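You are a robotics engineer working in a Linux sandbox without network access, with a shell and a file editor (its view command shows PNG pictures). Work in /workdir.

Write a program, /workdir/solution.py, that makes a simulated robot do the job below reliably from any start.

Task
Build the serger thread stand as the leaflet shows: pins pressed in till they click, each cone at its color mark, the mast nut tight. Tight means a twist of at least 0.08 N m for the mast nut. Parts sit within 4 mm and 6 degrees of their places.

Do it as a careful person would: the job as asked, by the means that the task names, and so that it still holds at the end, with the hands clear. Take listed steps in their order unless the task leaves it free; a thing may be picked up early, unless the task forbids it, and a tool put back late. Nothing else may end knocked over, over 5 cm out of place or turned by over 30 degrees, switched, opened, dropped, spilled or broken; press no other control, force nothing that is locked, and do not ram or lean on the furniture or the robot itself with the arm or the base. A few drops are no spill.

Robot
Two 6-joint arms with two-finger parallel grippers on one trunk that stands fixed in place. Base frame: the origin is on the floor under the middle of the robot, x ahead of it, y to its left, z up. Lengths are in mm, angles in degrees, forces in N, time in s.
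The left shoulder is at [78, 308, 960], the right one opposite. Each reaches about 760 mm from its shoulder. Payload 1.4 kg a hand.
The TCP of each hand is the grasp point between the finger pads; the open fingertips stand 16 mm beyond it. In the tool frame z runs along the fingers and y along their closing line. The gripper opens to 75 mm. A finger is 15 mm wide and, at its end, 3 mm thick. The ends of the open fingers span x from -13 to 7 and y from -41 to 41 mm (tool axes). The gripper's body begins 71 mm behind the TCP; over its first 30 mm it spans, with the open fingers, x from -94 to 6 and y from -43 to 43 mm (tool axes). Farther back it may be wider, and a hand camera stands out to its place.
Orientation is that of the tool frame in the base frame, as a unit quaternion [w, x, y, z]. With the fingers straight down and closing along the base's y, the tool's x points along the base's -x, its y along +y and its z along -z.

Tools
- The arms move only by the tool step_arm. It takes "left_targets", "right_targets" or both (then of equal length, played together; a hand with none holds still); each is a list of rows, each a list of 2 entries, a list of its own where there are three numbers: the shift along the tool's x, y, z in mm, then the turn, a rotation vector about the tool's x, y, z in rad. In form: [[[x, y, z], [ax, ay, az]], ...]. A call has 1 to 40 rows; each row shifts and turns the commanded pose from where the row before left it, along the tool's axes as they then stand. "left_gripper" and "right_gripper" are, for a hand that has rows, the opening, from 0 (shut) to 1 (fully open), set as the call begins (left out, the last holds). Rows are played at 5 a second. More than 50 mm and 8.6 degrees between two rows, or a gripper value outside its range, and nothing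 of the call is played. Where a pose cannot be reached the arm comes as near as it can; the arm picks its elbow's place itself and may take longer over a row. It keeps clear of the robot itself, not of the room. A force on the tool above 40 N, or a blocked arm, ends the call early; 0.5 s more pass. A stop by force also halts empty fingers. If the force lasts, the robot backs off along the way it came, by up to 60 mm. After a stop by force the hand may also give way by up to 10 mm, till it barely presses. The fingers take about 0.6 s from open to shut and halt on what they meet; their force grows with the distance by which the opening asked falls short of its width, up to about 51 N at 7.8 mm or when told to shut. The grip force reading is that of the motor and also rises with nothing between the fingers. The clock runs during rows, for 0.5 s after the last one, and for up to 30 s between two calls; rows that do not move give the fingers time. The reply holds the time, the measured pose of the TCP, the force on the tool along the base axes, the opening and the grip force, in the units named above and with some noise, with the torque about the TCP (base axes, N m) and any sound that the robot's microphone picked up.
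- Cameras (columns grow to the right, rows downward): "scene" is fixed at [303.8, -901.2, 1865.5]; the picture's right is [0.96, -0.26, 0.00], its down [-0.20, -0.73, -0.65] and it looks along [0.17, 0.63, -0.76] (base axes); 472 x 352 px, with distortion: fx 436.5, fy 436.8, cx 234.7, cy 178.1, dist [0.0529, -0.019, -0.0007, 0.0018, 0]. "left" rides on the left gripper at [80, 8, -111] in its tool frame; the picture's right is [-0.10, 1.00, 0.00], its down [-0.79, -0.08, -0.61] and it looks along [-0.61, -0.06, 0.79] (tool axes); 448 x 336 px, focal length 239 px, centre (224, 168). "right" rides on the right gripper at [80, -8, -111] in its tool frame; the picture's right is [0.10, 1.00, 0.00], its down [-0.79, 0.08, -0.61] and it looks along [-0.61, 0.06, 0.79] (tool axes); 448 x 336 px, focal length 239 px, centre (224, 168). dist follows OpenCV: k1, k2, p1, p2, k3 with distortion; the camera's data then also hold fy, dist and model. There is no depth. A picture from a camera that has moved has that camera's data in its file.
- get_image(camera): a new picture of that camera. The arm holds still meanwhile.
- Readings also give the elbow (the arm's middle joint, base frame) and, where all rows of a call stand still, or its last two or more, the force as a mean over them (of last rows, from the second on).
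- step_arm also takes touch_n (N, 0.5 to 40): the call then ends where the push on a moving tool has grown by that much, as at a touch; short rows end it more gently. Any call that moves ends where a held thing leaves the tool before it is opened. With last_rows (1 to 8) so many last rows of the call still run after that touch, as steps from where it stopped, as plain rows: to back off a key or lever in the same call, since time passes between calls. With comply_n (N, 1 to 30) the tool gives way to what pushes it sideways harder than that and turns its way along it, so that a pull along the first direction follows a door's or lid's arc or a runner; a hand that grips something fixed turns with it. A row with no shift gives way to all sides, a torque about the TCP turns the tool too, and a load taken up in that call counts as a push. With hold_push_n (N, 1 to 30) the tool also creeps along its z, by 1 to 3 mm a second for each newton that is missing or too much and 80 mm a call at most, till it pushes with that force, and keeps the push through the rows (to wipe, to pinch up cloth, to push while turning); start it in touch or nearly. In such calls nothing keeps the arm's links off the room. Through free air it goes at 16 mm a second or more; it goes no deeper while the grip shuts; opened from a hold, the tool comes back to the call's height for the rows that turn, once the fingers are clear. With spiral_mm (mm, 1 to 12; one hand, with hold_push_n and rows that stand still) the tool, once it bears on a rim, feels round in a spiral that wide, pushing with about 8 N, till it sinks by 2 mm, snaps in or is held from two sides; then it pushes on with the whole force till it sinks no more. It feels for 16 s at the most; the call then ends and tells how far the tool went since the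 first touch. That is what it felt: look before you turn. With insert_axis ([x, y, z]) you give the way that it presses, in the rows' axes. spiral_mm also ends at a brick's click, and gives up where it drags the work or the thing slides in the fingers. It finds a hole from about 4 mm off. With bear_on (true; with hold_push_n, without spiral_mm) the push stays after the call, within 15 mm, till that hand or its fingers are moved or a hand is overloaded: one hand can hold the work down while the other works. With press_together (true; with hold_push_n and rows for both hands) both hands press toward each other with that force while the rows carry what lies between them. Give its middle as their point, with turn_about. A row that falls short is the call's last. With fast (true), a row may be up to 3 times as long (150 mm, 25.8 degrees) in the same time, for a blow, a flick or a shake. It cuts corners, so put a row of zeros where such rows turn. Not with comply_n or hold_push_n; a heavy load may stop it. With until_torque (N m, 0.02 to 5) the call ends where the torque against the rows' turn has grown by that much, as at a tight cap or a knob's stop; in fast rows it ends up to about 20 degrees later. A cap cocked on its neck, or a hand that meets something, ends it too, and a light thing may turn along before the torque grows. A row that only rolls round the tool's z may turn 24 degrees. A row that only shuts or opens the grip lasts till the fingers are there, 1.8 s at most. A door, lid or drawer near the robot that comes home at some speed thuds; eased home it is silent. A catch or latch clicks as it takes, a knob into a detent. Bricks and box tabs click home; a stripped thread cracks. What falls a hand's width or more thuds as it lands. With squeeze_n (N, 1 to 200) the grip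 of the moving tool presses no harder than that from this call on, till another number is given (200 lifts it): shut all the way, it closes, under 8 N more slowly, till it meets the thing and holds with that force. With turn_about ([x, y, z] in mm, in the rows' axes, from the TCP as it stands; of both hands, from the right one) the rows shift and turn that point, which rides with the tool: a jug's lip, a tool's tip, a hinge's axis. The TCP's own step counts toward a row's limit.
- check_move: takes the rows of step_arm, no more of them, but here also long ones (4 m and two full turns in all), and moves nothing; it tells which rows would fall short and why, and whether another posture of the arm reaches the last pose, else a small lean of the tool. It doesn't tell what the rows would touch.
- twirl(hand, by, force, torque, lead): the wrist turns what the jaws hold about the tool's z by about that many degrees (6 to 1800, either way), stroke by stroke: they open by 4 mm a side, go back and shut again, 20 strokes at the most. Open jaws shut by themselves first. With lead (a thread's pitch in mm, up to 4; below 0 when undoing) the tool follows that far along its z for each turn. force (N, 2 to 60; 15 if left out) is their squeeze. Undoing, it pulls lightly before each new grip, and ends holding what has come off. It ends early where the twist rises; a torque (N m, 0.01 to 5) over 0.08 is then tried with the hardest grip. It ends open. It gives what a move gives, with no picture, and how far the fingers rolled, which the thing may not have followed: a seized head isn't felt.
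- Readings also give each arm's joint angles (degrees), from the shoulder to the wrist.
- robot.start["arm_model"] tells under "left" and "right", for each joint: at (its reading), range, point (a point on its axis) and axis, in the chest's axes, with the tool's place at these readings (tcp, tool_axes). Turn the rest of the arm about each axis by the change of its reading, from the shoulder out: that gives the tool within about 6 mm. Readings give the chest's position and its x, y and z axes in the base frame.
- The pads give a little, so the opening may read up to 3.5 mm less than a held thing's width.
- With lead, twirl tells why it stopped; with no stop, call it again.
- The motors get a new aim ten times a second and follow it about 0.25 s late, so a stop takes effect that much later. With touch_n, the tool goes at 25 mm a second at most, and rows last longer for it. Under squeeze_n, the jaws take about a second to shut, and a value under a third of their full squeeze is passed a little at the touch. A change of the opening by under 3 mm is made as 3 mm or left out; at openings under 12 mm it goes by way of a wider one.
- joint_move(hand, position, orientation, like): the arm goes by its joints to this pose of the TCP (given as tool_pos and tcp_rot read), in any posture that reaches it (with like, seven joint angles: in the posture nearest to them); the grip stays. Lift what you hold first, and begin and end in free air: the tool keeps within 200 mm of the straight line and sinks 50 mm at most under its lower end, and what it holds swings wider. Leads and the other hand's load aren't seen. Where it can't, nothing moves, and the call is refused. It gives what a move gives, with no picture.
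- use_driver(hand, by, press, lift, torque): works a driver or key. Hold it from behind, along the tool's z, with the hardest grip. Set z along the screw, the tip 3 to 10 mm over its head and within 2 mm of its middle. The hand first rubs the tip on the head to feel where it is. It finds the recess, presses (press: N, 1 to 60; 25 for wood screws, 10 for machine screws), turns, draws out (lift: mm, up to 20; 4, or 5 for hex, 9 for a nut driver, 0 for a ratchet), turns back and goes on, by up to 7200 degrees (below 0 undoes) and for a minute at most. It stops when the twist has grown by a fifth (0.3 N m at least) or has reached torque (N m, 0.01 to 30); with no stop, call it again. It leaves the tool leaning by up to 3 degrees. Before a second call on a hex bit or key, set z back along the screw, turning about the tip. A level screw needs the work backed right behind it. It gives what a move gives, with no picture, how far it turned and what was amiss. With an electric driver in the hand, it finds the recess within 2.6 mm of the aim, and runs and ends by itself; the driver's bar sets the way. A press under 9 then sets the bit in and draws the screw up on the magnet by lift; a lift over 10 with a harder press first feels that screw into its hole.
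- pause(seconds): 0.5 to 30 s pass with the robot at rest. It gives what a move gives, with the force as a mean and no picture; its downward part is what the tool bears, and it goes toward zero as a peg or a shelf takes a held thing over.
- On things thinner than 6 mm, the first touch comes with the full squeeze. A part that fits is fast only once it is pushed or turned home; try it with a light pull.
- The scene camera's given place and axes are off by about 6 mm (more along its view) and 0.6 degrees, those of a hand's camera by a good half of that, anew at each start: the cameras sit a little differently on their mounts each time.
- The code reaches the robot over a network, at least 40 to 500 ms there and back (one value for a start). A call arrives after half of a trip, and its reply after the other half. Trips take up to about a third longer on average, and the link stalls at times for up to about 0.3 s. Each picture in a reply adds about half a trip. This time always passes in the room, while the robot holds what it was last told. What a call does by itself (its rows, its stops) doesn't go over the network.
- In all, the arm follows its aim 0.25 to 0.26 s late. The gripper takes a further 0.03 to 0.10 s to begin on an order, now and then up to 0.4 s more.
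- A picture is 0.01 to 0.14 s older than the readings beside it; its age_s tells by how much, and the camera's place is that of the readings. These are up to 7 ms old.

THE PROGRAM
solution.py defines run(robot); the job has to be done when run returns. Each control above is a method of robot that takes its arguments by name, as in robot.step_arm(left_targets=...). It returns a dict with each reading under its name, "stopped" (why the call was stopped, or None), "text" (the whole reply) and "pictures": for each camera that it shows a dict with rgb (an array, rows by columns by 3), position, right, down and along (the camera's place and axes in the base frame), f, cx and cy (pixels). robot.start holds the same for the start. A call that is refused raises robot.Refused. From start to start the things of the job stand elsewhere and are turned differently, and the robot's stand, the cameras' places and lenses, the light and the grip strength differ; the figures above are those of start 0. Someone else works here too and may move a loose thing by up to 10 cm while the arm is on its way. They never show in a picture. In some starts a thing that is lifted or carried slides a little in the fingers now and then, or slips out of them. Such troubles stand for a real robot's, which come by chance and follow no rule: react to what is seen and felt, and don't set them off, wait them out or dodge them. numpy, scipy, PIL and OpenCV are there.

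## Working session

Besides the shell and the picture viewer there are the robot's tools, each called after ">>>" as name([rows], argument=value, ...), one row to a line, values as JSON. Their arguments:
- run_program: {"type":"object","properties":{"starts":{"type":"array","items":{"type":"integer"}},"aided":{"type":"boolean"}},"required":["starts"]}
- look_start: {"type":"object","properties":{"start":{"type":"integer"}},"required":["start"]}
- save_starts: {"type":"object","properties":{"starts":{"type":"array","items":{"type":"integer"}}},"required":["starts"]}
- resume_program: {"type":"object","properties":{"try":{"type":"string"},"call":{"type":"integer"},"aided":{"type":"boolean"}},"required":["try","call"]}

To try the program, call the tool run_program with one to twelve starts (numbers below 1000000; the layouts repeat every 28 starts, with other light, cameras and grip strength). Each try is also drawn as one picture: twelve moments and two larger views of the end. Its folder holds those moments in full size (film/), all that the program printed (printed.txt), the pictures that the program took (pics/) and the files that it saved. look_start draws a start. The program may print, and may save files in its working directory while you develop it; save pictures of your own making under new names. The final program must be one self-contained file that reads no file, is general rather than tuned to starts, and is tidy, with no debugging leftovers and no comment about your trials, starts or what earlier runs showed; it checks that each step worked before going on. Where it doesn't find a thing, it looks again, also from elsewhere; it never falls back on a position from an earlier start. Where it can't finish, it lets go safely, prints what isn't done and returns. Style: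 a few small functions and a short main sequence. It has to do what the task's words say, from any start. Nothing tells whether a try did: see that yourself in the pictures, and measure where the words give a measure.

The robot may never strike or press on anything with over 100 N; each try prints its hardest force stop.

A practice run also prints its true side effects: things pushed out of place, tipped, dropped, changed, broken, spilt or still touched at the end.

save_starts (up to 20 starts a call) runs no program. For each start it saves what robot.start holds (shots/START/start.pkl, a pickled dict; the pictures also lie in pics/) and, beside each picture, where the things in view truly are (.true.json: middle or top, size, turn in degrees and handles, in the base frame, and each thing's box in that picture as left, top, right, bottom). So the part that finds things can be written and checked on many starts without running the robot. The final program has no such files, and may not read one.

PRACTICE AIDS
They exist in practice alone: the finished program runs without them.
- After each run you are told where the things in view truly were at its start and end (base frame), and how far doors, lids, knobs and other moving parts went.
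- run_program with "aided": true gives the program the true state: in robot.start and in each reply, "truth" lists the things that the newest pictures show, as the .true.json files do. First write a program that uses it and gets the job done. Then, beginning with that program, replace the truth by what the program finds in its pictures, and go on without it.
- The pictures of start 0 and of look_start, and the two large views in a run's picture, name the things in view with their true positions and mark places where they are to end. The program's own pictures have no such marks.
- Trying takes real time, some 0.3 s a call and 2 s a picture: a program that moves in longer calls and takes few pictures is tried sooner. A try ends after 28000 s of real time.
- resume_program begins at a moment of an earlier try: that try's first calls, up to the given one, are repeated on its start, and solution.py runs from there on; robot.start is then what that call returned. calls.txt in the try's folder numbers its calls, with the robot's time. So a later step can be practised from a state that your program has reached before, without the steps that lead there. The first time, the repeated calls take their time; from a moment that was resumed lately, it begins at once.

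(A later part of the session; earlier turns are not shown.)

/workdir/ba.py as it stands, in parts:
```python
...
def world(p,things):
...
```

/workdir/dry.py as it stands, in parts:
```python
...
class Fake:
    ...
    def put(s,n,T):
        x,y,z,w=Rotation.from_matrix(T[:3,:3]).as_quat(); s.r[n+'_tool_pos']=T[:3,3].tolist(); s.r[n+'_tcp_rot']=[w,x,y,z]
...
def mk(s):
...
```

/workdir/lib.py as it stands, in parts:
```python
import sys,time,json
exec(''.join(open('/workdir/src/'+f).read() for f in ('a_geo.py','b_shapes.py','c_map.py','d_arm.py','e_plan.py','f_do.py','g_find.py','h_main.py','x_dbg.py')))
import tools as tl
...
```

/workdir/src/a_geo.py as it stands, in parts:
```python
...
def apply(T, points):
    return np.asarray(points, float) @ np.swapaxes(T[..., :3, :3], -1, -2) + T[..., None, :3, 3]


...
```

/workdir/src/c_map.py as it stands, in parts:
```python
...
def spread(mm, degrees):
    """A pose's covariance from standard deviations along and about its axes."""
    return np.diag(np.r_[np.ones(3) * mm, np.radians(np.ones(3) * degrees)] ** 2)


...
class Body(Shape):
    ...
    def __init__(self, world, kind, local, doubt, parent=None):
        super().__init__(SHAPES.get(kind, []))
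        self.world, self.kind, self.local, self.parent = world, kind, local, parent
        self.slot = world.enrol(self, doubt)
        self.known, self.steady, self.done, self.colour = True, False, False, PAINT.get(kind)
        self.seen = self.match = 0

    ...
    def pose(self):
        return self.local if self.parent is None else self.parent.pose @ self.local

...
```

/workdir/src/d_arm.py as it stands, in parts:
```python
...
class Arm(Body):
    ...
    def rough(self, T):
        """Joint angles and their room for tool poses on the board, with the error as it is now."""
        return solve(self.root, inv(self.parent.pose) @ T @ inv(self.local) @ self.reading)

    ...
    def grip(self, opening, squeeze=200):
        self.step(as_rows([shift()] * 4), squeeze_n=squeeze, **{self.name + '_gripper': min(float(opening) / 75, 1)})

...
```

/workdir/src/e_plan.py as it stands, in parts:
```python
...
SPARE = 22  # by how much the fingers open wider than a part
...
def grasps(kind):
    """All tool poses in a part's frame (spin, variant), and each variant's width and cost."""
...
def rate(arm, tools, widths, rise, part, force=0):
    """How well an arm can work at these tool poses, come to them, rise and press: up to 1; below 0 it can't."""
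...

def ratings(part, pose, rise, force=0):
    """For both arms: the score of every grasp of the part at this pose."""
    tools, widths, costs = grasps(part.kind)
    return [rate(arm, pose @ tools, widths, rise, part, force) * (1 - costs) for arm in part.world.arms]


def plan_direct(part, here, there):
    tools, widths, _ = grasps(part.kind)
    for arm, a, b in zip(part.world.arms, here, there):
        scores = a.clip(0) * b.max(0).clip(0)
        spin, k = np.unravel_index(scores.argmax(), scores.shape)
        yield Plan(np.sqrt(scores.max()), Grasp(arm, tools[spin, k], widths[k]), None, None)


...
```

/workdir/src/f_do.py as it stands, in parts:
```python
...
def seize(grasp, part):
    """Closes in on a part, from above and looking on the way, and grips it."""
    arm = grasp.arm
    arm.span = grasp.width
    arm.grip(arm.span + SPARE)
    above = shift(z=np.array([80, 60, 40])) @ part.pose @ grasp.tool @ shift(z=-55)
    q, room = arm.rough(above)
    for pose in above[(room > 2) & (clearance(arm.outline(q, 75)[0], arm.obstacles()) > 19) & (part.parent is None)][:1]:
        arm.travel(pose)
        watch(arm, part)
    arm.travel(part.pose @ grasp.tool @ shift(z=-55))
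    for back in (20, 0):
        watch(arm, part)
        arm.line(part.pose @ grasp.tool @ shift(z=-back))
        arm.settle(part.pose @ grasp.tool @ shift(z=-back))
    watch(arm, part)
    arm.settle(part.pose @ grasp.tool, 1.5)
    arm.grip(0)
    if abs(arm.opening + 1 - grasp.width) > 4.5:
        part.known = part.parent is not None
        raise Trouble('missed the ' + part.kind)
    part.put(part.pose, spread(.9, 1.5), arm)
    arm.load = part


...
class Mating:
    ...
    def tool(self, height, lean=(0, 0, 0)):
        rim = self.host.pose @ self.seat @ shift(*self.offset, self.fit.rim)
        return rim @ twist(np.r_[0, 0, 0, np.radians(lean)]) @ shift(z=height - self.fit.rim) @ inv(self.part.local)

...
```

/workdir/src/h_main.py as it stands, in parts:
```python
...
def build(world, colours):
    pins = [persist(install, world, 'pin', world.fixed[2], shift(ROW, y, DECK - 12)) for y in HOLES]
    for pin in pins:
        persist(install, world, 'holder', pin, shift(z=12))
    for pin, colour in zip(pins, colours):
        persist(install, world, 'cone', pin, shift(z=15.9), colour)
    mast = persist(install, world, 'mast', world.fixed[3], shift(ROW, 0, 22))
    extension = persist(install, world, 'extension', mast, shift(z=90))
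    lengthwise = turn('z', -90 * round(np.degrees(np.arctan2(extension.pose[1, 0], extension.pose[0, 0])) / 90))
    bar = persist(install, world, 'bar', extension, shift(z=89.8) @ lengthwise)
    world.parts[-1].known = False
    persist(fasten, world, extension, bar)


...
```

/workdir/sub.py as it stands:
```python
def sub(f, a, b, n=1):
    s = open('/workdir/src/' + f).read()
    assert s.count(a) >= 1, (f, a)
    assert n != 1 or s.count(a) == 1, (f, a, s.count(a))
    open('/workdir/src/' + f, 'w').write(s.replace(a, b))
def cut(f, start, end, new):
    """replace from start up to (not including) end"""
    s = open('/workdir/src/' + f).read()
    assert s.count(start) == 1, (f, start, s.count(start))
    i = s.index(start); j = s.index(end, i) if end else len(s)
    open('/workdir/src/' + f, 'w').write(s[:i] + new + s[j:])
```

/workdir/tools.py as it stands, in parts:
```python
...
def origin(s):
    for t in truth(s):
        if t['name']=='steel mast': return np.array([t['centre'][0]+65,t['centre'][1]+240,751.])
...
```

```bash
cd /workdir && cat > t27.py <<'E'
from dry import *
HB=lib.hand_balls
for s in (2,3,4,5,6,7,8,10,11,15,22,27):
    w=mk(s); p=max([q for q in w.parts if q.kind=='cone'],key=lambda q:q.pose[0,3]); k=0
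    for q in w.parts:
        if q is not p and q.kind=='cone': q.known=False
    out='%d base x %.0f cone %s axis %s'%(s,tl.origin(s)[0],apply(p.pose,[p.middle])[0].round(),p.pose[:3,2])
    for r in (22,24,26,28,31):
        def hb(o,side):
            b=HB(o,side); b[-4,3]=r; return b
        lib.hand_balls=hb
        h=ratings(p,p.pose,30)[0]; i,j=np.unravel_index(h.argmax(),h.shape); T=p.pose@grasps('cone')[0][i,j]
        out+=' | %.2f'%h.max()
        if r==24: best=T; tool=grasps('cone')[0][i,j]
    print(out,'dir',best[:3,2],'x',best[:3,0],'at',tool[:3,3].round(),'room %.0f'%w.arms[0].rough(best)[1])
E
export OMP_NUM_THREADS=1 OPENBLAS_NUM_THREADS=1; python t27.py
```

```text
2 base x 465 cone [275. 246.  12.] axis [ 0.99 -0.12 -0.09] | 0.76 | 0.71 | 0.70 | 0.70 | 0.70 dir [ 0.75 -0.09 -0.66] x [-0.65  0.08 -0.75] at [-6.  0. 29.] room 14
3 base x 415 cone [260. 330.  12.] axis [ 1.    0.   -0.09] | 0.93 | 0.93 | 0.93 | 0.93 | 0.89 dir [ 0.68  0.   -0.73] x [-0.73  0.   -0.68] at [ 0.  0. 72.] room 15
4 base x 415 cone [267. 284.  12.] axis [ 0.99  0.05 -0.09] | 0.91 | 0.91 | 0.91 | 0.91 | 0.87 dir [ 0.68  0.04 -0.73] x [-0.73 -0.04 -0.68] at [ 0.  0. 72.] room 12
5 base x 465 cone [270. 342.  12.] axis [ 0.98 -0.19 -0.09] | 0.76 | 0.70 | 0.70 | 0.70 | 0.70 dir [ 0.74 -0.14 -0.66] x [-0.64  0.13 -0.75] at [-6.  0. 29.] room 16
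6 base x 515 cone [278. 277.  12.] axis [ 0.96 -0.27 -0.09] | 0.33 | 0.33 | 0.33 | 0.33 | 0.33 dir [ 0.81  0.07 -0.58] x [-0.51  0.57 -0.65] at [-6. -3. -2.] room 14
7 base x 465 cone [272. 333.  12.] axis [ 0.99 -0.12 -0.09] | 0.62 | 0.62 | 0.62 | 0.61 | 0.61 dir [ 0.77  0.06 -0.64] x [-0.62  0.29 -0.73] at [-3. -1. 11.] room 19
8 base x 415 cone [265. 305.  12.] axis [ 0.97  0.22 -0.09] | 0.90 | 0.90 | 0.90 | 0.90 | 0.86 dir [ 0.66  0.15 -0.73] x [-0.71 -0.16 -0.68] at [ 0.  0. 72.] room 13
10 base x 415 cone [267. 270.  12.] axis [ 0.96 -0.26 -0.09] | 0.86 | 0.86 | 0.86 | 0.86 | 0.86 dir [ 0.66 -0.18 -0.73] x [-0.71  0.19 -0.68] at [-4.  0. 68.] room 13
11 base x 465 cone [256. 345.  12.] axis [ 0.99  0.05 -0.09] | 0.77 | 0.75 | 0.75 | 0.75 | 0.75 dir [ 0.68  0.04 -0.73] x [-0.73 -0.04 -0.68] at [ 0.  0. 16.] room 15
15 base x 515 cone [272. 333.  12.] axis [ 0.97 -0.21 -0.09] | 0.33 | 0.33 | 0.33 | 0.33 | 0.33 dir [ 0.81  0.13 -0.58] x [-0.55  0.53 -0.65] at [-6. -3. -2.] room 14
22 base x 465 cone [256. 232.  12.] axis [ 0.99  0.1  -0.09] | 0.76 | 0.75 | 0.75 | 0.75 | 0.75 dir [ 0.68  0.07 -0.73] x [-0.73 -0.08 -0.68] at [ 0.  0. 16.] room 20
27 base x 465 cone [262. 284.  12.] axis [ 1.   -0.02 -0.09] | 0.77 | 0.75 | 0.75 | 0.75 | 0.75 dir [ 0.68 -0.01 -0.73] x [-0.73  0.01 -0.68] at [ 0.  0. 16.] room 16
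```

```bash
cd /workdir && python - <<'E'
from sub import *
sub('c_map.py', "        self.seen = self.match = 0", "        self.seen, self.match, self.misses = 0, 0, []")
cut('e_plan.py', "def ratings(part", "def plan_direct", '''def ratings(part, pose, rise, force=0):
    """For both arms: the score of every grasp of the part at this pose. Those like one that has failed count less."""
    tools, widths, costs = grasps(part.kind)
    tools, merit = pose @ tools, 1 - costs
    for miss in part.misses:
        merit = merit * np.where((abs(tools - miss) < (.35, .35, .35, 35)).all((-1, -2)), .6, 1)
    return [rate(arm, tools, widths, rise, part, force) * merit for arm in part.world.arms]


''')
sub('f_do.py', '''    arm.span = grasp.width
    arm.grip(arm.span + SPARE)
    above''', '''    arm.span = grasp.width
    arm.grip(arm.span + SPARE)
    part.misses.append(part.pose @ grasp.tool)
    above''')
sub('f_do.py', '''    part.put(part.pose, spread(.9, 1.5), arm)
''', '''    part.misses.pop()
    part.put(part.pose, spread(.9, 1.5), arm)
''')
sub('h_main.py', '''    for pin, colour in zip(pins, colours):
''', '''    lying = [p.colour for p in world.parts if p.kind == 'cone' and p.pose[2, 2] < .5]
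    for pin, colour in sorted(zip(pins, colours), key=lambda job: job[1] in lying):
''')
E
export OMP_NUM_THREADS=1 OPENBLAS_NUM_THREADS=1; (python dry.py 2 6 > dry0.txt 2>&1 & python dry.py 8 10 > dry1.txt 2>&1; wait); cat dry0.txt dry1.txt | cut -c1-230; ./build.sh src/x_dbg.py src/x_log.py src/x_run.py
```

```text
2 16 39s p98 p99 p95 p99 h91 h83 h91 h90 R h91 c98 c94 c99 c55> m83 e84 b38> v1 c43 n67 v1 t105/-0.7
6 16 45s p98 p98 p86 p98 h89 h61 h87 h88 R h91 c96 c98 c98 c39> m84 e81 b36> v1 c44 n67 v1 t90/-0.6
8 16 43s p97 p99 p85 p99 h92 h87 h88 h86 R h89 c98 c85 c99 c61> m93 e95 b39> v1 c44 n75 v1 t105/-0.7
10 16 41s p97 p99 p85 p99 h92 h90 h91 h81 c99 c90 c99 c64> m93 e95 b41> v1 c43 n72 v1 t105/-0.7
```

>>> run_program(starts=[90,99,91,84,92,108,95,107], aided=true)

```text
start 90: the program ran to its end; ended at 2015 s after 1122 calls; force stops 0; side effects: none; picture: runs/029_start90/film.png
truly, at the start (base frame, mm): cone holder middle [532.0, -153.0, 768.0], turned 175.0 degrees; serger cone middle [793.0, 357.0, 763.0], turned -106.0 degrees; cone holder middle [470.0, -298.0, 768.0], turned 121.0 degrees; serger cone middle [547.0, 441.0, 803.0], turned -127.0 degrees; cone holder middle [642.0, -162.0, 768.0], turned -58.0 degrees; serger cone middle [605.0, 311.0, 803.0], turned 120.0 degrees; cone holder middle [651.0, -257.0, 768.0], turned 12.0 degrees; serger cone middle [506.0, 337.0, 803.0], turned 127.0 degrees; steel mast middle [450.0, -160.0, 806.0], turned -90.0 degrees; mast extension middle [450.0, -220.0, 807.0], turned -90.0 degrees; thread guide bar middle [461.0, 60.0, 757.0], turned 91.0 degrees; spool pin middle [445.0, 445.0, 799.0], turned -90.0 degrees; spool pin middle [445.0, 399.0, 799.0], turned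 -90.0 degrees; spool pin middle [445.0, 353.0, 799.0], turned -90.0 degrees; spool pin middle [445.0, 307.0, 799.0], turned -90.0 degrees; mast nut middle [374.0, -249.0, 759.0], turned -99.0 degrees
truly, at the end (base frame, mm): serger cone middle [559.0, 218.0, 829.0], turned -17.0 degrees; cone holder middle [559.0, 24.0, 790.0], turned 147.0 degrees; serger cone middle [560.0, 136.0, 829.0], turned -175.0 degrees; serger cone middle [559.0, 24.0, 829.0], turned 75.0 degrees; cone holder middle [559.0, -58.0, 790.0], turned 16.0 degrees; serger cone middle [559.0, -57.0, 829.0], turned 114.0 degrees; steel mast middle [560.0, 80.0, 828.0], turned -90.0 degrees; mast extension middle [560.0, 80.0, 919.0], turned -87.0 degrees; thread guide bar middle [560.0, 80.0, 959.0], turned -91.0 degrees; mast nut middle [560.0, 80.0, 973.0], turned 151.0 degrees

start 99: the program ran to its end; ended at 853 s after 507 calls; force stops 0; side effects: none; picture: runs/029_start99/film.png
truly, at the start (base frame, mm): cone holder middle [530.0, -175.0, 768.0], turned -90.0 degrees; serger cone middle [787.0, 413.0, 763.0], turned 78.0 degrees; cone holder middle [523.0, -299.0, 768.0], turned -86.0 degrees; serger cone middle [501.0, 426.0, 803.0], turned -73.0 degrees; cone holder middle [604.0, -166.0, 768.0], turned 90.0 degrees; serger cone middle [615.0, 333.0, 803.0], turned -90.0 degrees; cone holder middle [681.0, -262.0, 768.0], turned 128.0 degrees; serger cone middle [525.0, 333.0, 803.0], turned -90.0 degrees; steel mast middle [450.0, -160.0, 806.0], turned -90.0 degrees; mast extension middle [450.0, -220.0, 807.0], turned -90.0 degrees; thread guide bar middle [413.0, 126.0, 757.0], turned -62.0 degrees; spool pin middle [445.0, 445.0, 799.0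], turned -90.0 degrees; spool pin middle [445.0, 399.0, 799.0], turned -90.0 degrees; spool pin middle [445.0, 353.0, 799.0], turned -90.0 degrees; spool pin middle [445.0, 307.0, 799.0], turned -90.0 degrees; mast nut middle [386.0, -308.0, 759.0], turned 5.0 degrees
truly, at the end (base frame, mm): cone holder middle [559.0, 218.0, 790.0], turned -67.0 degrees; serger cone middle [787.0, 413.0, 763.0], turned 78.0 degrees; cone holder middle [560.0, 24.0, 790.0], turned -50.0 degrees; serger cone middle [559.0, 137.0, 829.0], turned -102.0 degrees; cone holder middle [560.0, -58.0, 790.0], turned 64.0 degrees; serger cone middle [559.0, 25.0, 829.0], turned -112.0 degrees; cone holder middle [560.0, 136.0, 790.0], turned 151.0 degrees; serger cone middle [559.0, -58.0, 829.0], turned -117.0 degrees; steel mast middle [450.0, -160.0, 806.0], turned -90.0 degrees; mast extension middle [450.0, -220.0, 807.0], turned -90.0 degrees; thread guide bar middle [413.0, 126.0, 757.0], turned -62.0 degrees; spool pin middle [560.0, 218.0, 807.0], turned -120.0 degrees; mast nut middle [386.0, -308.0, 759.0], turned 5.0 degrees

start 91: the program ran to its end; ended at 2143 s after 1143 calls; force stops 0; side effects: none; picture: runs/029_start91/film.png
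truly, at the start (base frame, mm): cone holder middle [480.0, -125.0, 768.0], turned -90.0 degrees; serger cone middle [737.0, 463.0, 763.0], turned -97.0 degrees; cone holder middle [309.0, -142.0, 768.0], turned -104.0 degrees; serger cone middle [475.0, 475.0, 803.0], turned -90.0 degrees; cone holder middle [570.0, -125.0, 768.0], turned -90.0 degrees; serger cone middle [594.0, 378.0, 803.0], turned 77.0 degrees; cone holder middle [656.0, -132.0, 764.0], turned 96.0 degrees; serger cone middle [475.0, 383.0, 803.0], turned -90.0 degrees; steel mast middle [400.0, -110.0, 806.0], turned -90.0 degrees; mast extension middle [400.0, -170.0, 807.0], turned -90.0 degrees; thread guide bar middle [395.0, 130.0, 757.0], turned -89.0 degrees; spool pin middle [395.0, 495.0, 799.0], turned -90.0 degrees; spool pin middle [395.0, 449.0, 799.0], turned -90.0 degrees; spool pin middle [395.0, 403.0, 799.0], turned -90.0 degrees; spool pin middle [395.0, 357.0, 799.0], turned -90.0 degrees; mast nut middle [378.0, -268.0, 759.0], turned 104.0 degrees
truly, at the end (base frame, mm): cone holder middle [510.0, 268.0, 790.0], turned 41.0 degrees; serger cone middle [508.0, 269.0, 829.0], turned -67.0 degrees; serger cone middle [510.0, 185.0, 829.0], turned -118.0 degrees; cone holder middle [509.0, -8.0, 790.0], turned -102.0 degrees; serger cone middle [511.0, 74.0, 829.0], turned -55.0 degrees; cone holder middle [510.0, 186.0, 790.0], turned 128.0 degrees; serger cone middle [510.0, -8.0, 829.0], turned -138.0 degrees; steel mast middle [510.0, 130.0, 828.0], turned -1.0 degrees; mast extension middle [510.0, 130.0, 919.0], turned 2.0 degrees; thread guide bar middle [510.0, 130.0, 959.0], turned 89.0 degrees; mast nut middle [510.0, 130.0, 973.0], turned 27.0 degrees;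 thread stand project board middle [465.0, 130.0, 754.0], turned -90.0 degrees

start 84: the program ran to its end; ended at 1968 s after 1047 calls; force stops 0; side effects: none; picture: runs/029_start84/film.png
truly, at the start (base frame, mm): cone holder middle [580.0, -275.0, 768.0], turned -90.0 degrees; serger cone middle [688.0, 341.0, 803.0], turned -170.0 degrees; cone holder middle [406.0, -315.0, 768.0], turned -63.0 degrees; serger cone middle [575.0, 325.0, 803.0], turned -90.0 degrees; cone holder middle [670.0, -275.0, 768.0], turned -90.0 degrees; serger cone middle [665.0, 233.0, 803.0], turned -90.0 degrees; cone holder middle [671.0, -379.0, 768.0], turned -176.0 degrees; serger cone middle [575.0, 233.0, 803.0], turned -90.0 degrees; steel mast middle [500.0, -260.0, 806.0], turned -90.0 degrees; mast extension middle [500.0, -320.0, 807.0], turned -90.0 degrees; thread guide bar middle [447.0, -44.0, 757.0], turned 79.0 degrees; spool pin middle [495.0, 345.0, 799.0], turned -90.0 degrees; spool pin middle [495.0, 299.0, 799.0], turned -90.0 degrees; spool pin middle [495.0, 207.0, 799.0], turned -90.0 degrees; mast nut middle [520.0, -449.0, 754.0], turned 36.0 degrees; thread stand project board middle [565.0, -20.0, 754.0], turned -90.0 degrees
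truly, at the end (base frame, mm): cone holder middle [610.0, 118.0, 790.0], turned 3.0 degrees; serger cone middle [609.0, 118.0, 829.0], turned 171.0 degrees; cone holder middle [610.0, -76.0, 790.0], turned -30.0 degrees; serger cone middle [610.0, 35.0, 829.0], turned -119.0 degrees; cone holder middle [609.0, -158.0, 790.0], turned -132.0 degrees; serger cone middle [609.0, -76.0, 829.0], turned -102.0 degrees; cone holder middle [610.0, 36.0, 790.0], turned -150.0 degrees; serger cone middle [610.0, -159.0, 829.0], turned -133.0 degrees; steel mast middle [610.0, -20.0, 828.0], turned -87.0 degrees; mast extension middle [610.0, -20.0, 919.0], turned -88.0 degrees; thread guide bar middle [610.0, -20.0, 959.0], turned 90.0 degrees; mast nut middle [610.0, -20.0, 973.0], turned 1.0 degrees

start 92: the program ran to its end; ended at 4514 s after 2596 calls; force stops 0; side effects: none; picture: runs/029_start92/film.png
truly, at the start (base frame, mm): cone holder middle [418.0, -251.0, 768.0], turned 9.0 degrees; serger cone middle [680.0, 285.0, 763.0], turned 103.0 degrees; cone holder middle [247.0, -176.0, 768.0], turned 134.0 degrees; serger cone middle [435.0, 340.0, 803.0], turned -124.0 degrees; cone holder middle [520.0, -275.0, 768.0], turned -90.0 degrees; serger cone middle [501.0, 245.0, 803.0], turned -3.0 degrees; cone holder middle [613.0, -316.0, 763.0], turned 2.0 degrees; serger cone middle [425.0, 233.0, 803.0], turned -90.0 degrees; steel mast middle [350.0, -260.0, 806.0], turned -90.0 degrees; mast extension middle [350.0, -320.0, 807.0], turned -90.0 degrees; thread guide bar middle [339.0, -74.0, 757.0], turned -82.0 degrees; spool pin middle [345.0, 345.0, 799.0], turned -90.0 degrees; spool pin middle [345.0, 299.0, 799.0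], turned -90.0 degrees; spool pin middle [345.0, 253.0, 799.0], turned -90.0 degrees; spool pin middle [345.0, 207.0, 799.0], turned -90.0 degrees; mast nut middle [356.0, -449.0, 754.0], turned 46.0 degrees
truly, at the end (base frame, mm): cone holder middle [459.0, -158.0, 790.0], turned 42.0 degrees; serger cone middle [459.0, 118.0, 829.0], turned 107.0 degrees; serger cone middle [458.0, 37.0, 829.0], turned -169.0 degrees; serger cone middle [460.0, -76.0, 829.0], turned -49.0 degrees; cone holder middle [459.0, -75.0, 790.0], turned 30.0 degrees; serger cone middle [459.0, -158.0, 829.0], turned -127.0 degrees; steel mast middle [459.0, -20.0, 828.0], turned 1.0 degrees; mast extension middle [459.0, -20.0, 919.0], turned 1.0 degrees; thread guide bar middle [459.0, -20.0, 959.0], turned -89.0 degrees; mast nut middle [527.0, -30.0, 759.0], turned -81.0 degrees

start 108: the program ran to its end; ended at 2340 s after 1111 calls; force stops 0; side effects: none; picture: runs/029_start108/film.png
truly, at the start (base frame, mm): cone holder middle [530.0, -225.0, 768.0], turned -90.0 degrees; serger cone middle [718.0, 368.0, 792.0], turned 63.0 degrees; cone holder middle [489.0, -330.0, 768.0], turned 16.0 degrees; serger cone middle [525.0, 375.0, 803.0], turned -90.0 degrees; cone holder middle [618.0, -198.0, 768.0], turned -78.0 degrees; serger cone middle [596.0, 283.0, 803.0], turned -89.0 degrees; cone holder middle [676.0, -307.0, 768.0], turned 45.0 degrees; serger cone middle [525.0, 283.0, 803.0], turned -90.0 degrees; steel mast middle [450.0, -210.0, 806.0], turned -90.0 degrees; mast extension middle [450.0, -270.0, 807.0], turned -90.0 degrees; thread guide bar middle [407.0, -30.0, 757.0], turned -64.0 degrees; spool pin middle [445.0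, 395.0, 799.0], turned -90.0 degrees; spool pin middle [445.0, 349.0, 799.0], turned -90.0 degrees; spool pin middle [445.0, 303.0, 799.0], turned -90.0 degrees; spool pin middle [445.0, 257.0, 799.0], turned -90.0 degrees; mast nut middle [422.0, -427.0, 748.0], turned 74.0 degrees
truly, at the end (base frame, mm): serger cone middle [559.0, 168.0, 829.0], turned 18.0 degrees; serger cone middle [559.0, 87.0, 829.0], turned -101.0 degrees; cone holder middle [559.0, -108.0, 790.0], turned -92.0 degrees; serger cone middle [559.0, -25.0, 829.0], turned -116.0 degrees; cone holder middle [560.0, -26.0, 790.0], turned 64.0 degrees; serger cone middle [559.0, -108.0, 829.0], turned 16.0 degrees; steel mast middle [560.0, 30.0, 828.0], turned -89.0 degrees; mast extension middle [560.0, 30.0, 919.0], turned -86.0 degrees; thread guide bar middle [560.0, 30.0, 959.0], turned -90.0 degrees; mast nut middle [560.0, 30.0, 973.0], turned 25.0 degrees

start 95: the program ran to its end; ended at 1816 s after 933 calls; force stops 0; side effects: none; picture: runs/029_start95/film.png
truly, at the start (base frame, mm): cone holder middle [480.0, -175.0, 768.0], turned -90.0 degrees; serger cone middle [721.0, 425.0, 763.0], turned 93.0 degrees; cone holder middle [533.0, -312.0, 768.0], turned -167.0 degrees; serger cone middle [475.0, 425.0, 803.0], turned -90.0 degrees; cone holder middle [570.0, -175.0, 768.0], turned -90.0 degrees; serger cone middle [588.0, 307.0, 803.0], turned -81.0 degrees; cone holder middle [626.0, -275.0, 768.0], turned 33.0 degrees; serger cone middle [493.0, 313.0, 803.0], turned -52.0 degrees; steel mast middle [400.0, -160.0, 806.0], turned -90.0 degrees; mast extension middle [400.0, -220.0, 807.0], turned -90.0 degrees; thread guide bar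 middle [321.0, 43.0, 757.0], turned 101.0 degrees; spool pin middle [395.0, 445.0, 799.0], turned -90.0 degrees; spool pin middle [395.0, 399.0, 799.0], turned -90.0 degrees; spool pin middle [395.0, 353.0, 799.0], turned -90.0 degrees; spool pin middle [395.0, 307.0, 799.0], turned -90.0 degrees; mast nut middle [359.0, -302.0, 759.0], turned 29.0 degrees
truly, at the end (base frame, mm): serger cone middle [508.0, 217.0, 829.0], turned -52.0 degrees; cone holder middle [510.0, 24.0, 790.0], turned -141.0 degrees; serger cone middle [508.0, 136.0, 829.0], turned -121.0 degrees; cone holder middle [510.0, -58.0, 790.0], turned -114.0 degrees; serger cone middle [508.0, 23.0, 829.0], turned -141.0 degrees; cone holder middle [510.0, 136.0, 790.0], turned 61.0 degrees; serger cone middle [509.0, -57.0, 829.0], turned -81.0 degrees; steel mast middle [510.0, 80.0, 828.0], turned -90.0 degrees; mast extension middle [510.0, 80.0, 919.0], turned -87.0 degrees; thread guide bar middle [510.0, 80.0, 959.0], turned -91.0 degrees; mast nut middle [510.0, 80.0, 973.0], turned -18.0 degrees

start 107: the program ran to its end; ended at 2056 s after 1121 calls; force stops 0; side effects: none; picture: runs/029_start107/film.png
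truly, at the start (base frame, mm): cone holder middle [524.0, -215.0, 768.0], turned 3.0 degrees; serger cone middle [616.0, 392.0, 803.0], turned 76.0 degrees; cone holder middle [366.0, -156.0, 768.0], turned -100.0 degrees; serger cone middle [525.0, 425.0, 803.0], turned -90.0 degrees; cone holder middle [634.0, -158.0, 768.0], turned -136.0 degrees; serger cone middle [633.0, 310.0, 803.0], turned -161.0 degrees; cone holder middle [713.0, -255.0, 763.0], turned 159.0 degrees; serger cone middle [532.0, 342.0, 803.0], turned -6.0 degrees; steel mast middle [450.0, -160.0, 806.0], turned -90.0 degrees; mast extension middle [450.0, -220.0, 807.0], turned -90.0 degrees; thread guide bar middle [478.0, 98.0, 757.0], turned -89.0 degrees; spool pin middle [445.0, 445.0, 799.0], turned -90.0 degrees; spool pin middle [445.0, 399.0, 799.0], turned -90.0 degrees; spool pin middle [445.0, 353.0, 799.0], turned -90.0 degrees; spool pin middle [445.0, 307.0, 799.0], turned -90.0 degrees; mast nut middle [400.0, -299.0, 759.0], turned 70.0 degrees
truly, at the end (base frame, mm): cone holder middle [559.0, -58.0, 790.0], turned -71.0 degrees; serger cone middle [559.0, 219.0, 829.0], turned 46.0 degrees; cone holder middle [559.0, 24.0, 790.0], turned -99.0 degrees; serger cone middle [558.0, 135.0, 829.0], turned -119.0 degrees; cone holder middle [559.0, 136.0, 790.0], turned -155.0 degrees; serger cone middle [558.0, 23.0, 829.0], turned 153.0 degrees; cone holder middle [560.0, 218.0, 790.0], turned -173.0 degrees; serger cone middle [559.0, -58.0, 829.0], turned -21.0 degrees; steel mast middle [560.0, 80.0, 828.0], turned -90.0 degrees; mast extension middle [560.0, 80.0, 919.0], turned -88.0 degrees; thread guide bar middle [560.0, 80.0, 959.0], turned -91.0 degrees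; mast nut middle [560.0, 80.0, 973.0], turned -53.0 degrees
```

```bash
cd /workdir && ls && ls runs 2>/dev/null | tail -20; wc -l src/*.py; cat brief.py
```

```text
__pycache__
ba.py
brief.py
build.sh
crop.py
dry.py
dry0.txt
dry1.txt
err.py
err2.py
errs.pkl
fba.py
kin.py
lib.py
model0.py
mont.py
old
ov.py
par.json
pics
poses.pkl
runs
shots
solution.py
src
start0
stats.py
sub.py
t1.py
t10.py
t11.py
t12.py
t13.py
t14.py
t15.py
t16.py
t17.py
t18.py
t19.py
t2.py
t20.py
t21.py
t22.py
t23.py
t24.py
t25.py
t26.py
t27.py
t3.py
t4.py
t5.py
t6.py
t7.py
t8.py
t9.py
tools.py
v
vis.py
025_start63
025_start65
025_start68
025_start71
025_start72
025_start74
025_start78
025_start80
026_start0
028_start56
028_start72
028_start78
029_start107
029_start108
029_start84
029_start90
029_start91
029_start92
029_start95
029_start99
   94 src/a_geo.py
  132 src/b_shapes.py
  272 src/c_map.py
  239 src/d_arm.py
  147 src/e_plan.py
  332 src/f_do.py
  267 src/g_find.py
  107 src/h_main.py
   27 src/x_chk.py
   20 src/x_dbg.py
   43 src/x_exp.py
   70 src/x_log.py
   22 src/x_run.py
    8 src/x_short.py
   29 src/x_survey.py
 1809 total
import sys,re,glob
kinds=sys.argv[2].split(',') if len(sys.argv)>2 else None
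for d in sorted(glob.glob('runs/%s*'%sys.argv[1])):
    out='== '+d; on=kinds is None; last='';prev=None;n=0
    for l in open(d+'/printed.txt'):
        t=None
        if l.startswith(' fetch'):
            m=re.search(r'fetch (\w+).*score (\S+) (.)',l); on=kinds is None or m[1] in kinds; t='\n %s %s %s%s w%s:'%(m[1],m[2],m[3],'>' if re.search(r'-> [lr]',l) else '',re.findall(r' w (\d+)',l)[-1])
        elif l.startswith('    push'):
            m=re.search(r'to (\S+) with (\d+): \[(.*?)\]',l)
            if int(m[2]): t=' %s@%.0f'%(m[2],float(m[3].split()[2]))
        elif 'snap' in l: t=' SNAP'
        elif l.startswith('    stroke'): t=' %.2f'%float(re.search(r'torque \[(.*?)\]',l)[1].split(',')[2])
        elif l.startswith('    top'): m=re.search(r'nut \[(.*?)\].*heading (\S+)',l); t=' (%.1f %s)'%(float(m[1].split()[2])-213.8,m[2])
        elif l.startswith('  look'): last=l.split()[1]
        elif l.startswith(('   seized',)): t=' o'+last
        elif l.startswith(('    hover','CHECK',' locate',' marks','    bore')) or not l.strip(): pass
        else: t='\n   [o%s] '%last+l.strip()[:110]
        if t and on:
            if t==prev: n+=1
            else: out+=('x%d'%(n+1) if n else '')+t; n=0
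            prev=t
    print(out+('x%d'%(n+1) if n else ''))
```

```bash
cd /workdir && python brief.py 029_start99 | cut -c1-400; python brief.py 029_start92 | cut -c1-600
```

```text
== runs/029_start99
   [o] afresh Truex2
 pin 0.97 l w11: o14 7@5 10@4 SNAP 15@-1
 pin 0.98 l w11: o22 7@11 7@5 10@3 15@2 SNAP 20@-1
 pin 0.81 l w11: o30 7@12 7@5 10@4 SNAP 15@-1
 pin 0.98 l w11: o38 7@11 7@5 10@4 15@3 SNAP 20@-1
 holder 0.88 r w39: o46 2@64 2@44 2@23 2@1 4@0
 holder 0.81 r w39: o54 2@63 2@40 2@19 2@0 4@1
 holder 0.87 r w39: o62 2@66 2@43 2@21 2@0 4@1
 holder 0.89 r w39: o70
   [o71] put down at [-130. -100.    0.]
 holder 0.91 l w39: o77 2@66 2@46 2@26 2@5 4@-0
 cone 0.94 l w46: o85 2@61 2@39 2@17 2@0 5@0
 cone 0.97 l w46: o93 2@64 2@45 2@27 2@4 5@0
 cone 0.90 l w46: o101 2@64 2@44 2@27 2@6 5@2
   [o105] Trouble: cannot reach the conex8
   [o105] Gave up: too many tries at one step. Not in place or not tight: mast, extension, cone, bar, nut.
== runs/029_start92
   [o] afresh Truex2
 pin 0.96 l w11: o14 7@5 SNAP 10@-0
 pin 0.99 l w11: o22 7@4 10@2 15@2 SNAP 20@-2
 pin 0.91 l w11: o30 7@7 10@5 15@4 SNAP 20@1
 pin 0.99 l w11: o38 7@11 7@5 10@2 SNAP 15@-1
 holder 0.93 r w39: o46 2@65 2@45 2@25 2@5 4@3x3
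 holder 0.88 r w39: o54 2@65 2@44 2@23 2@2 4@1
 holder 0.89 r w39: o62 2@66 2@44 2@22 2@1 4@-0
 holder 0.86 l w39: o70 2@65 2@43 2@20 2@1 4@0
   [o74] colour cone 0.55 e0.8
 cone 0.95 l w46:
   [o77] colour cone 0.81 e0.5
   [o78] colour cone 0.86 e0.5 o78 2@59 2@37 2@16 2@1 5@1
 cone 0.98 l w46: o86 2@60 2@39 2@17 2@-0 5@-0
 cone 0.87 r w46: o94 2@62 2@37 2@15 2@1 5@1
 cone 0.57 l> w46: o102 o107 2@60 2@38 2@16 2@1 5@1
 mast 0.94 r w19: o115 4@10 4@-0 10@-1
 extension 0.94 r w19:
   [o122] colour nut 0.25 e3.1
   [o122] Trouble: the nut has moved
 extension 0.86 r w19: o132 4@9 10@1
 bar 0.39 l> w20: o140 o145 2@12 2@11x2 2@2 8@-1
   [o150] Trouble: the bar does not sit right
 bar 0.69 l w20: o153 2@23 2@22x5 2@23x5 2@22 2@24x3 2@23x2 2@13x5 2@12x2 2@13 2@2 8@-3
   [o171] afresh Falsex2
   [o172] NO FIT
 nut 0.61 r w27: o179 2@15 2@14 2@13x2 2@8 2@4 2@6x3 2@7 2@6 2@7 2@8 2@7x2 2@8 2@6 2@-3 3@-3
   [o187] #1025 step_arm: None | heard: thud
   [o188] Trouble: the nut has moved
   [o253] Trouble: cannot find the nut
   [o268] afresh Falsex2
   [o269] NO FIT
   [o311] afresh Falsex2
   [o312] NO FIT
   [o319] Trouble: cannot find the nut
   [o363] afresh True
   [o389] Trouble: cannot find the nut
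   [o404] afresh Falsex2
   [o405] NO FIT
   [o456] Trouble: cannot find the nut
   [o522] Trouble: cannot find the nut
   [o584] afresh Falsex2
   [o585] NO FIT
   [o587] Trouble: cannot find the nut
   [o642] afresh Falsex2
   [o643] NO FIT
   [o649] Trouble: cannot find the nut
   [o649] Gave up: too many tries at one step. Not in place or not tight: nut.
```

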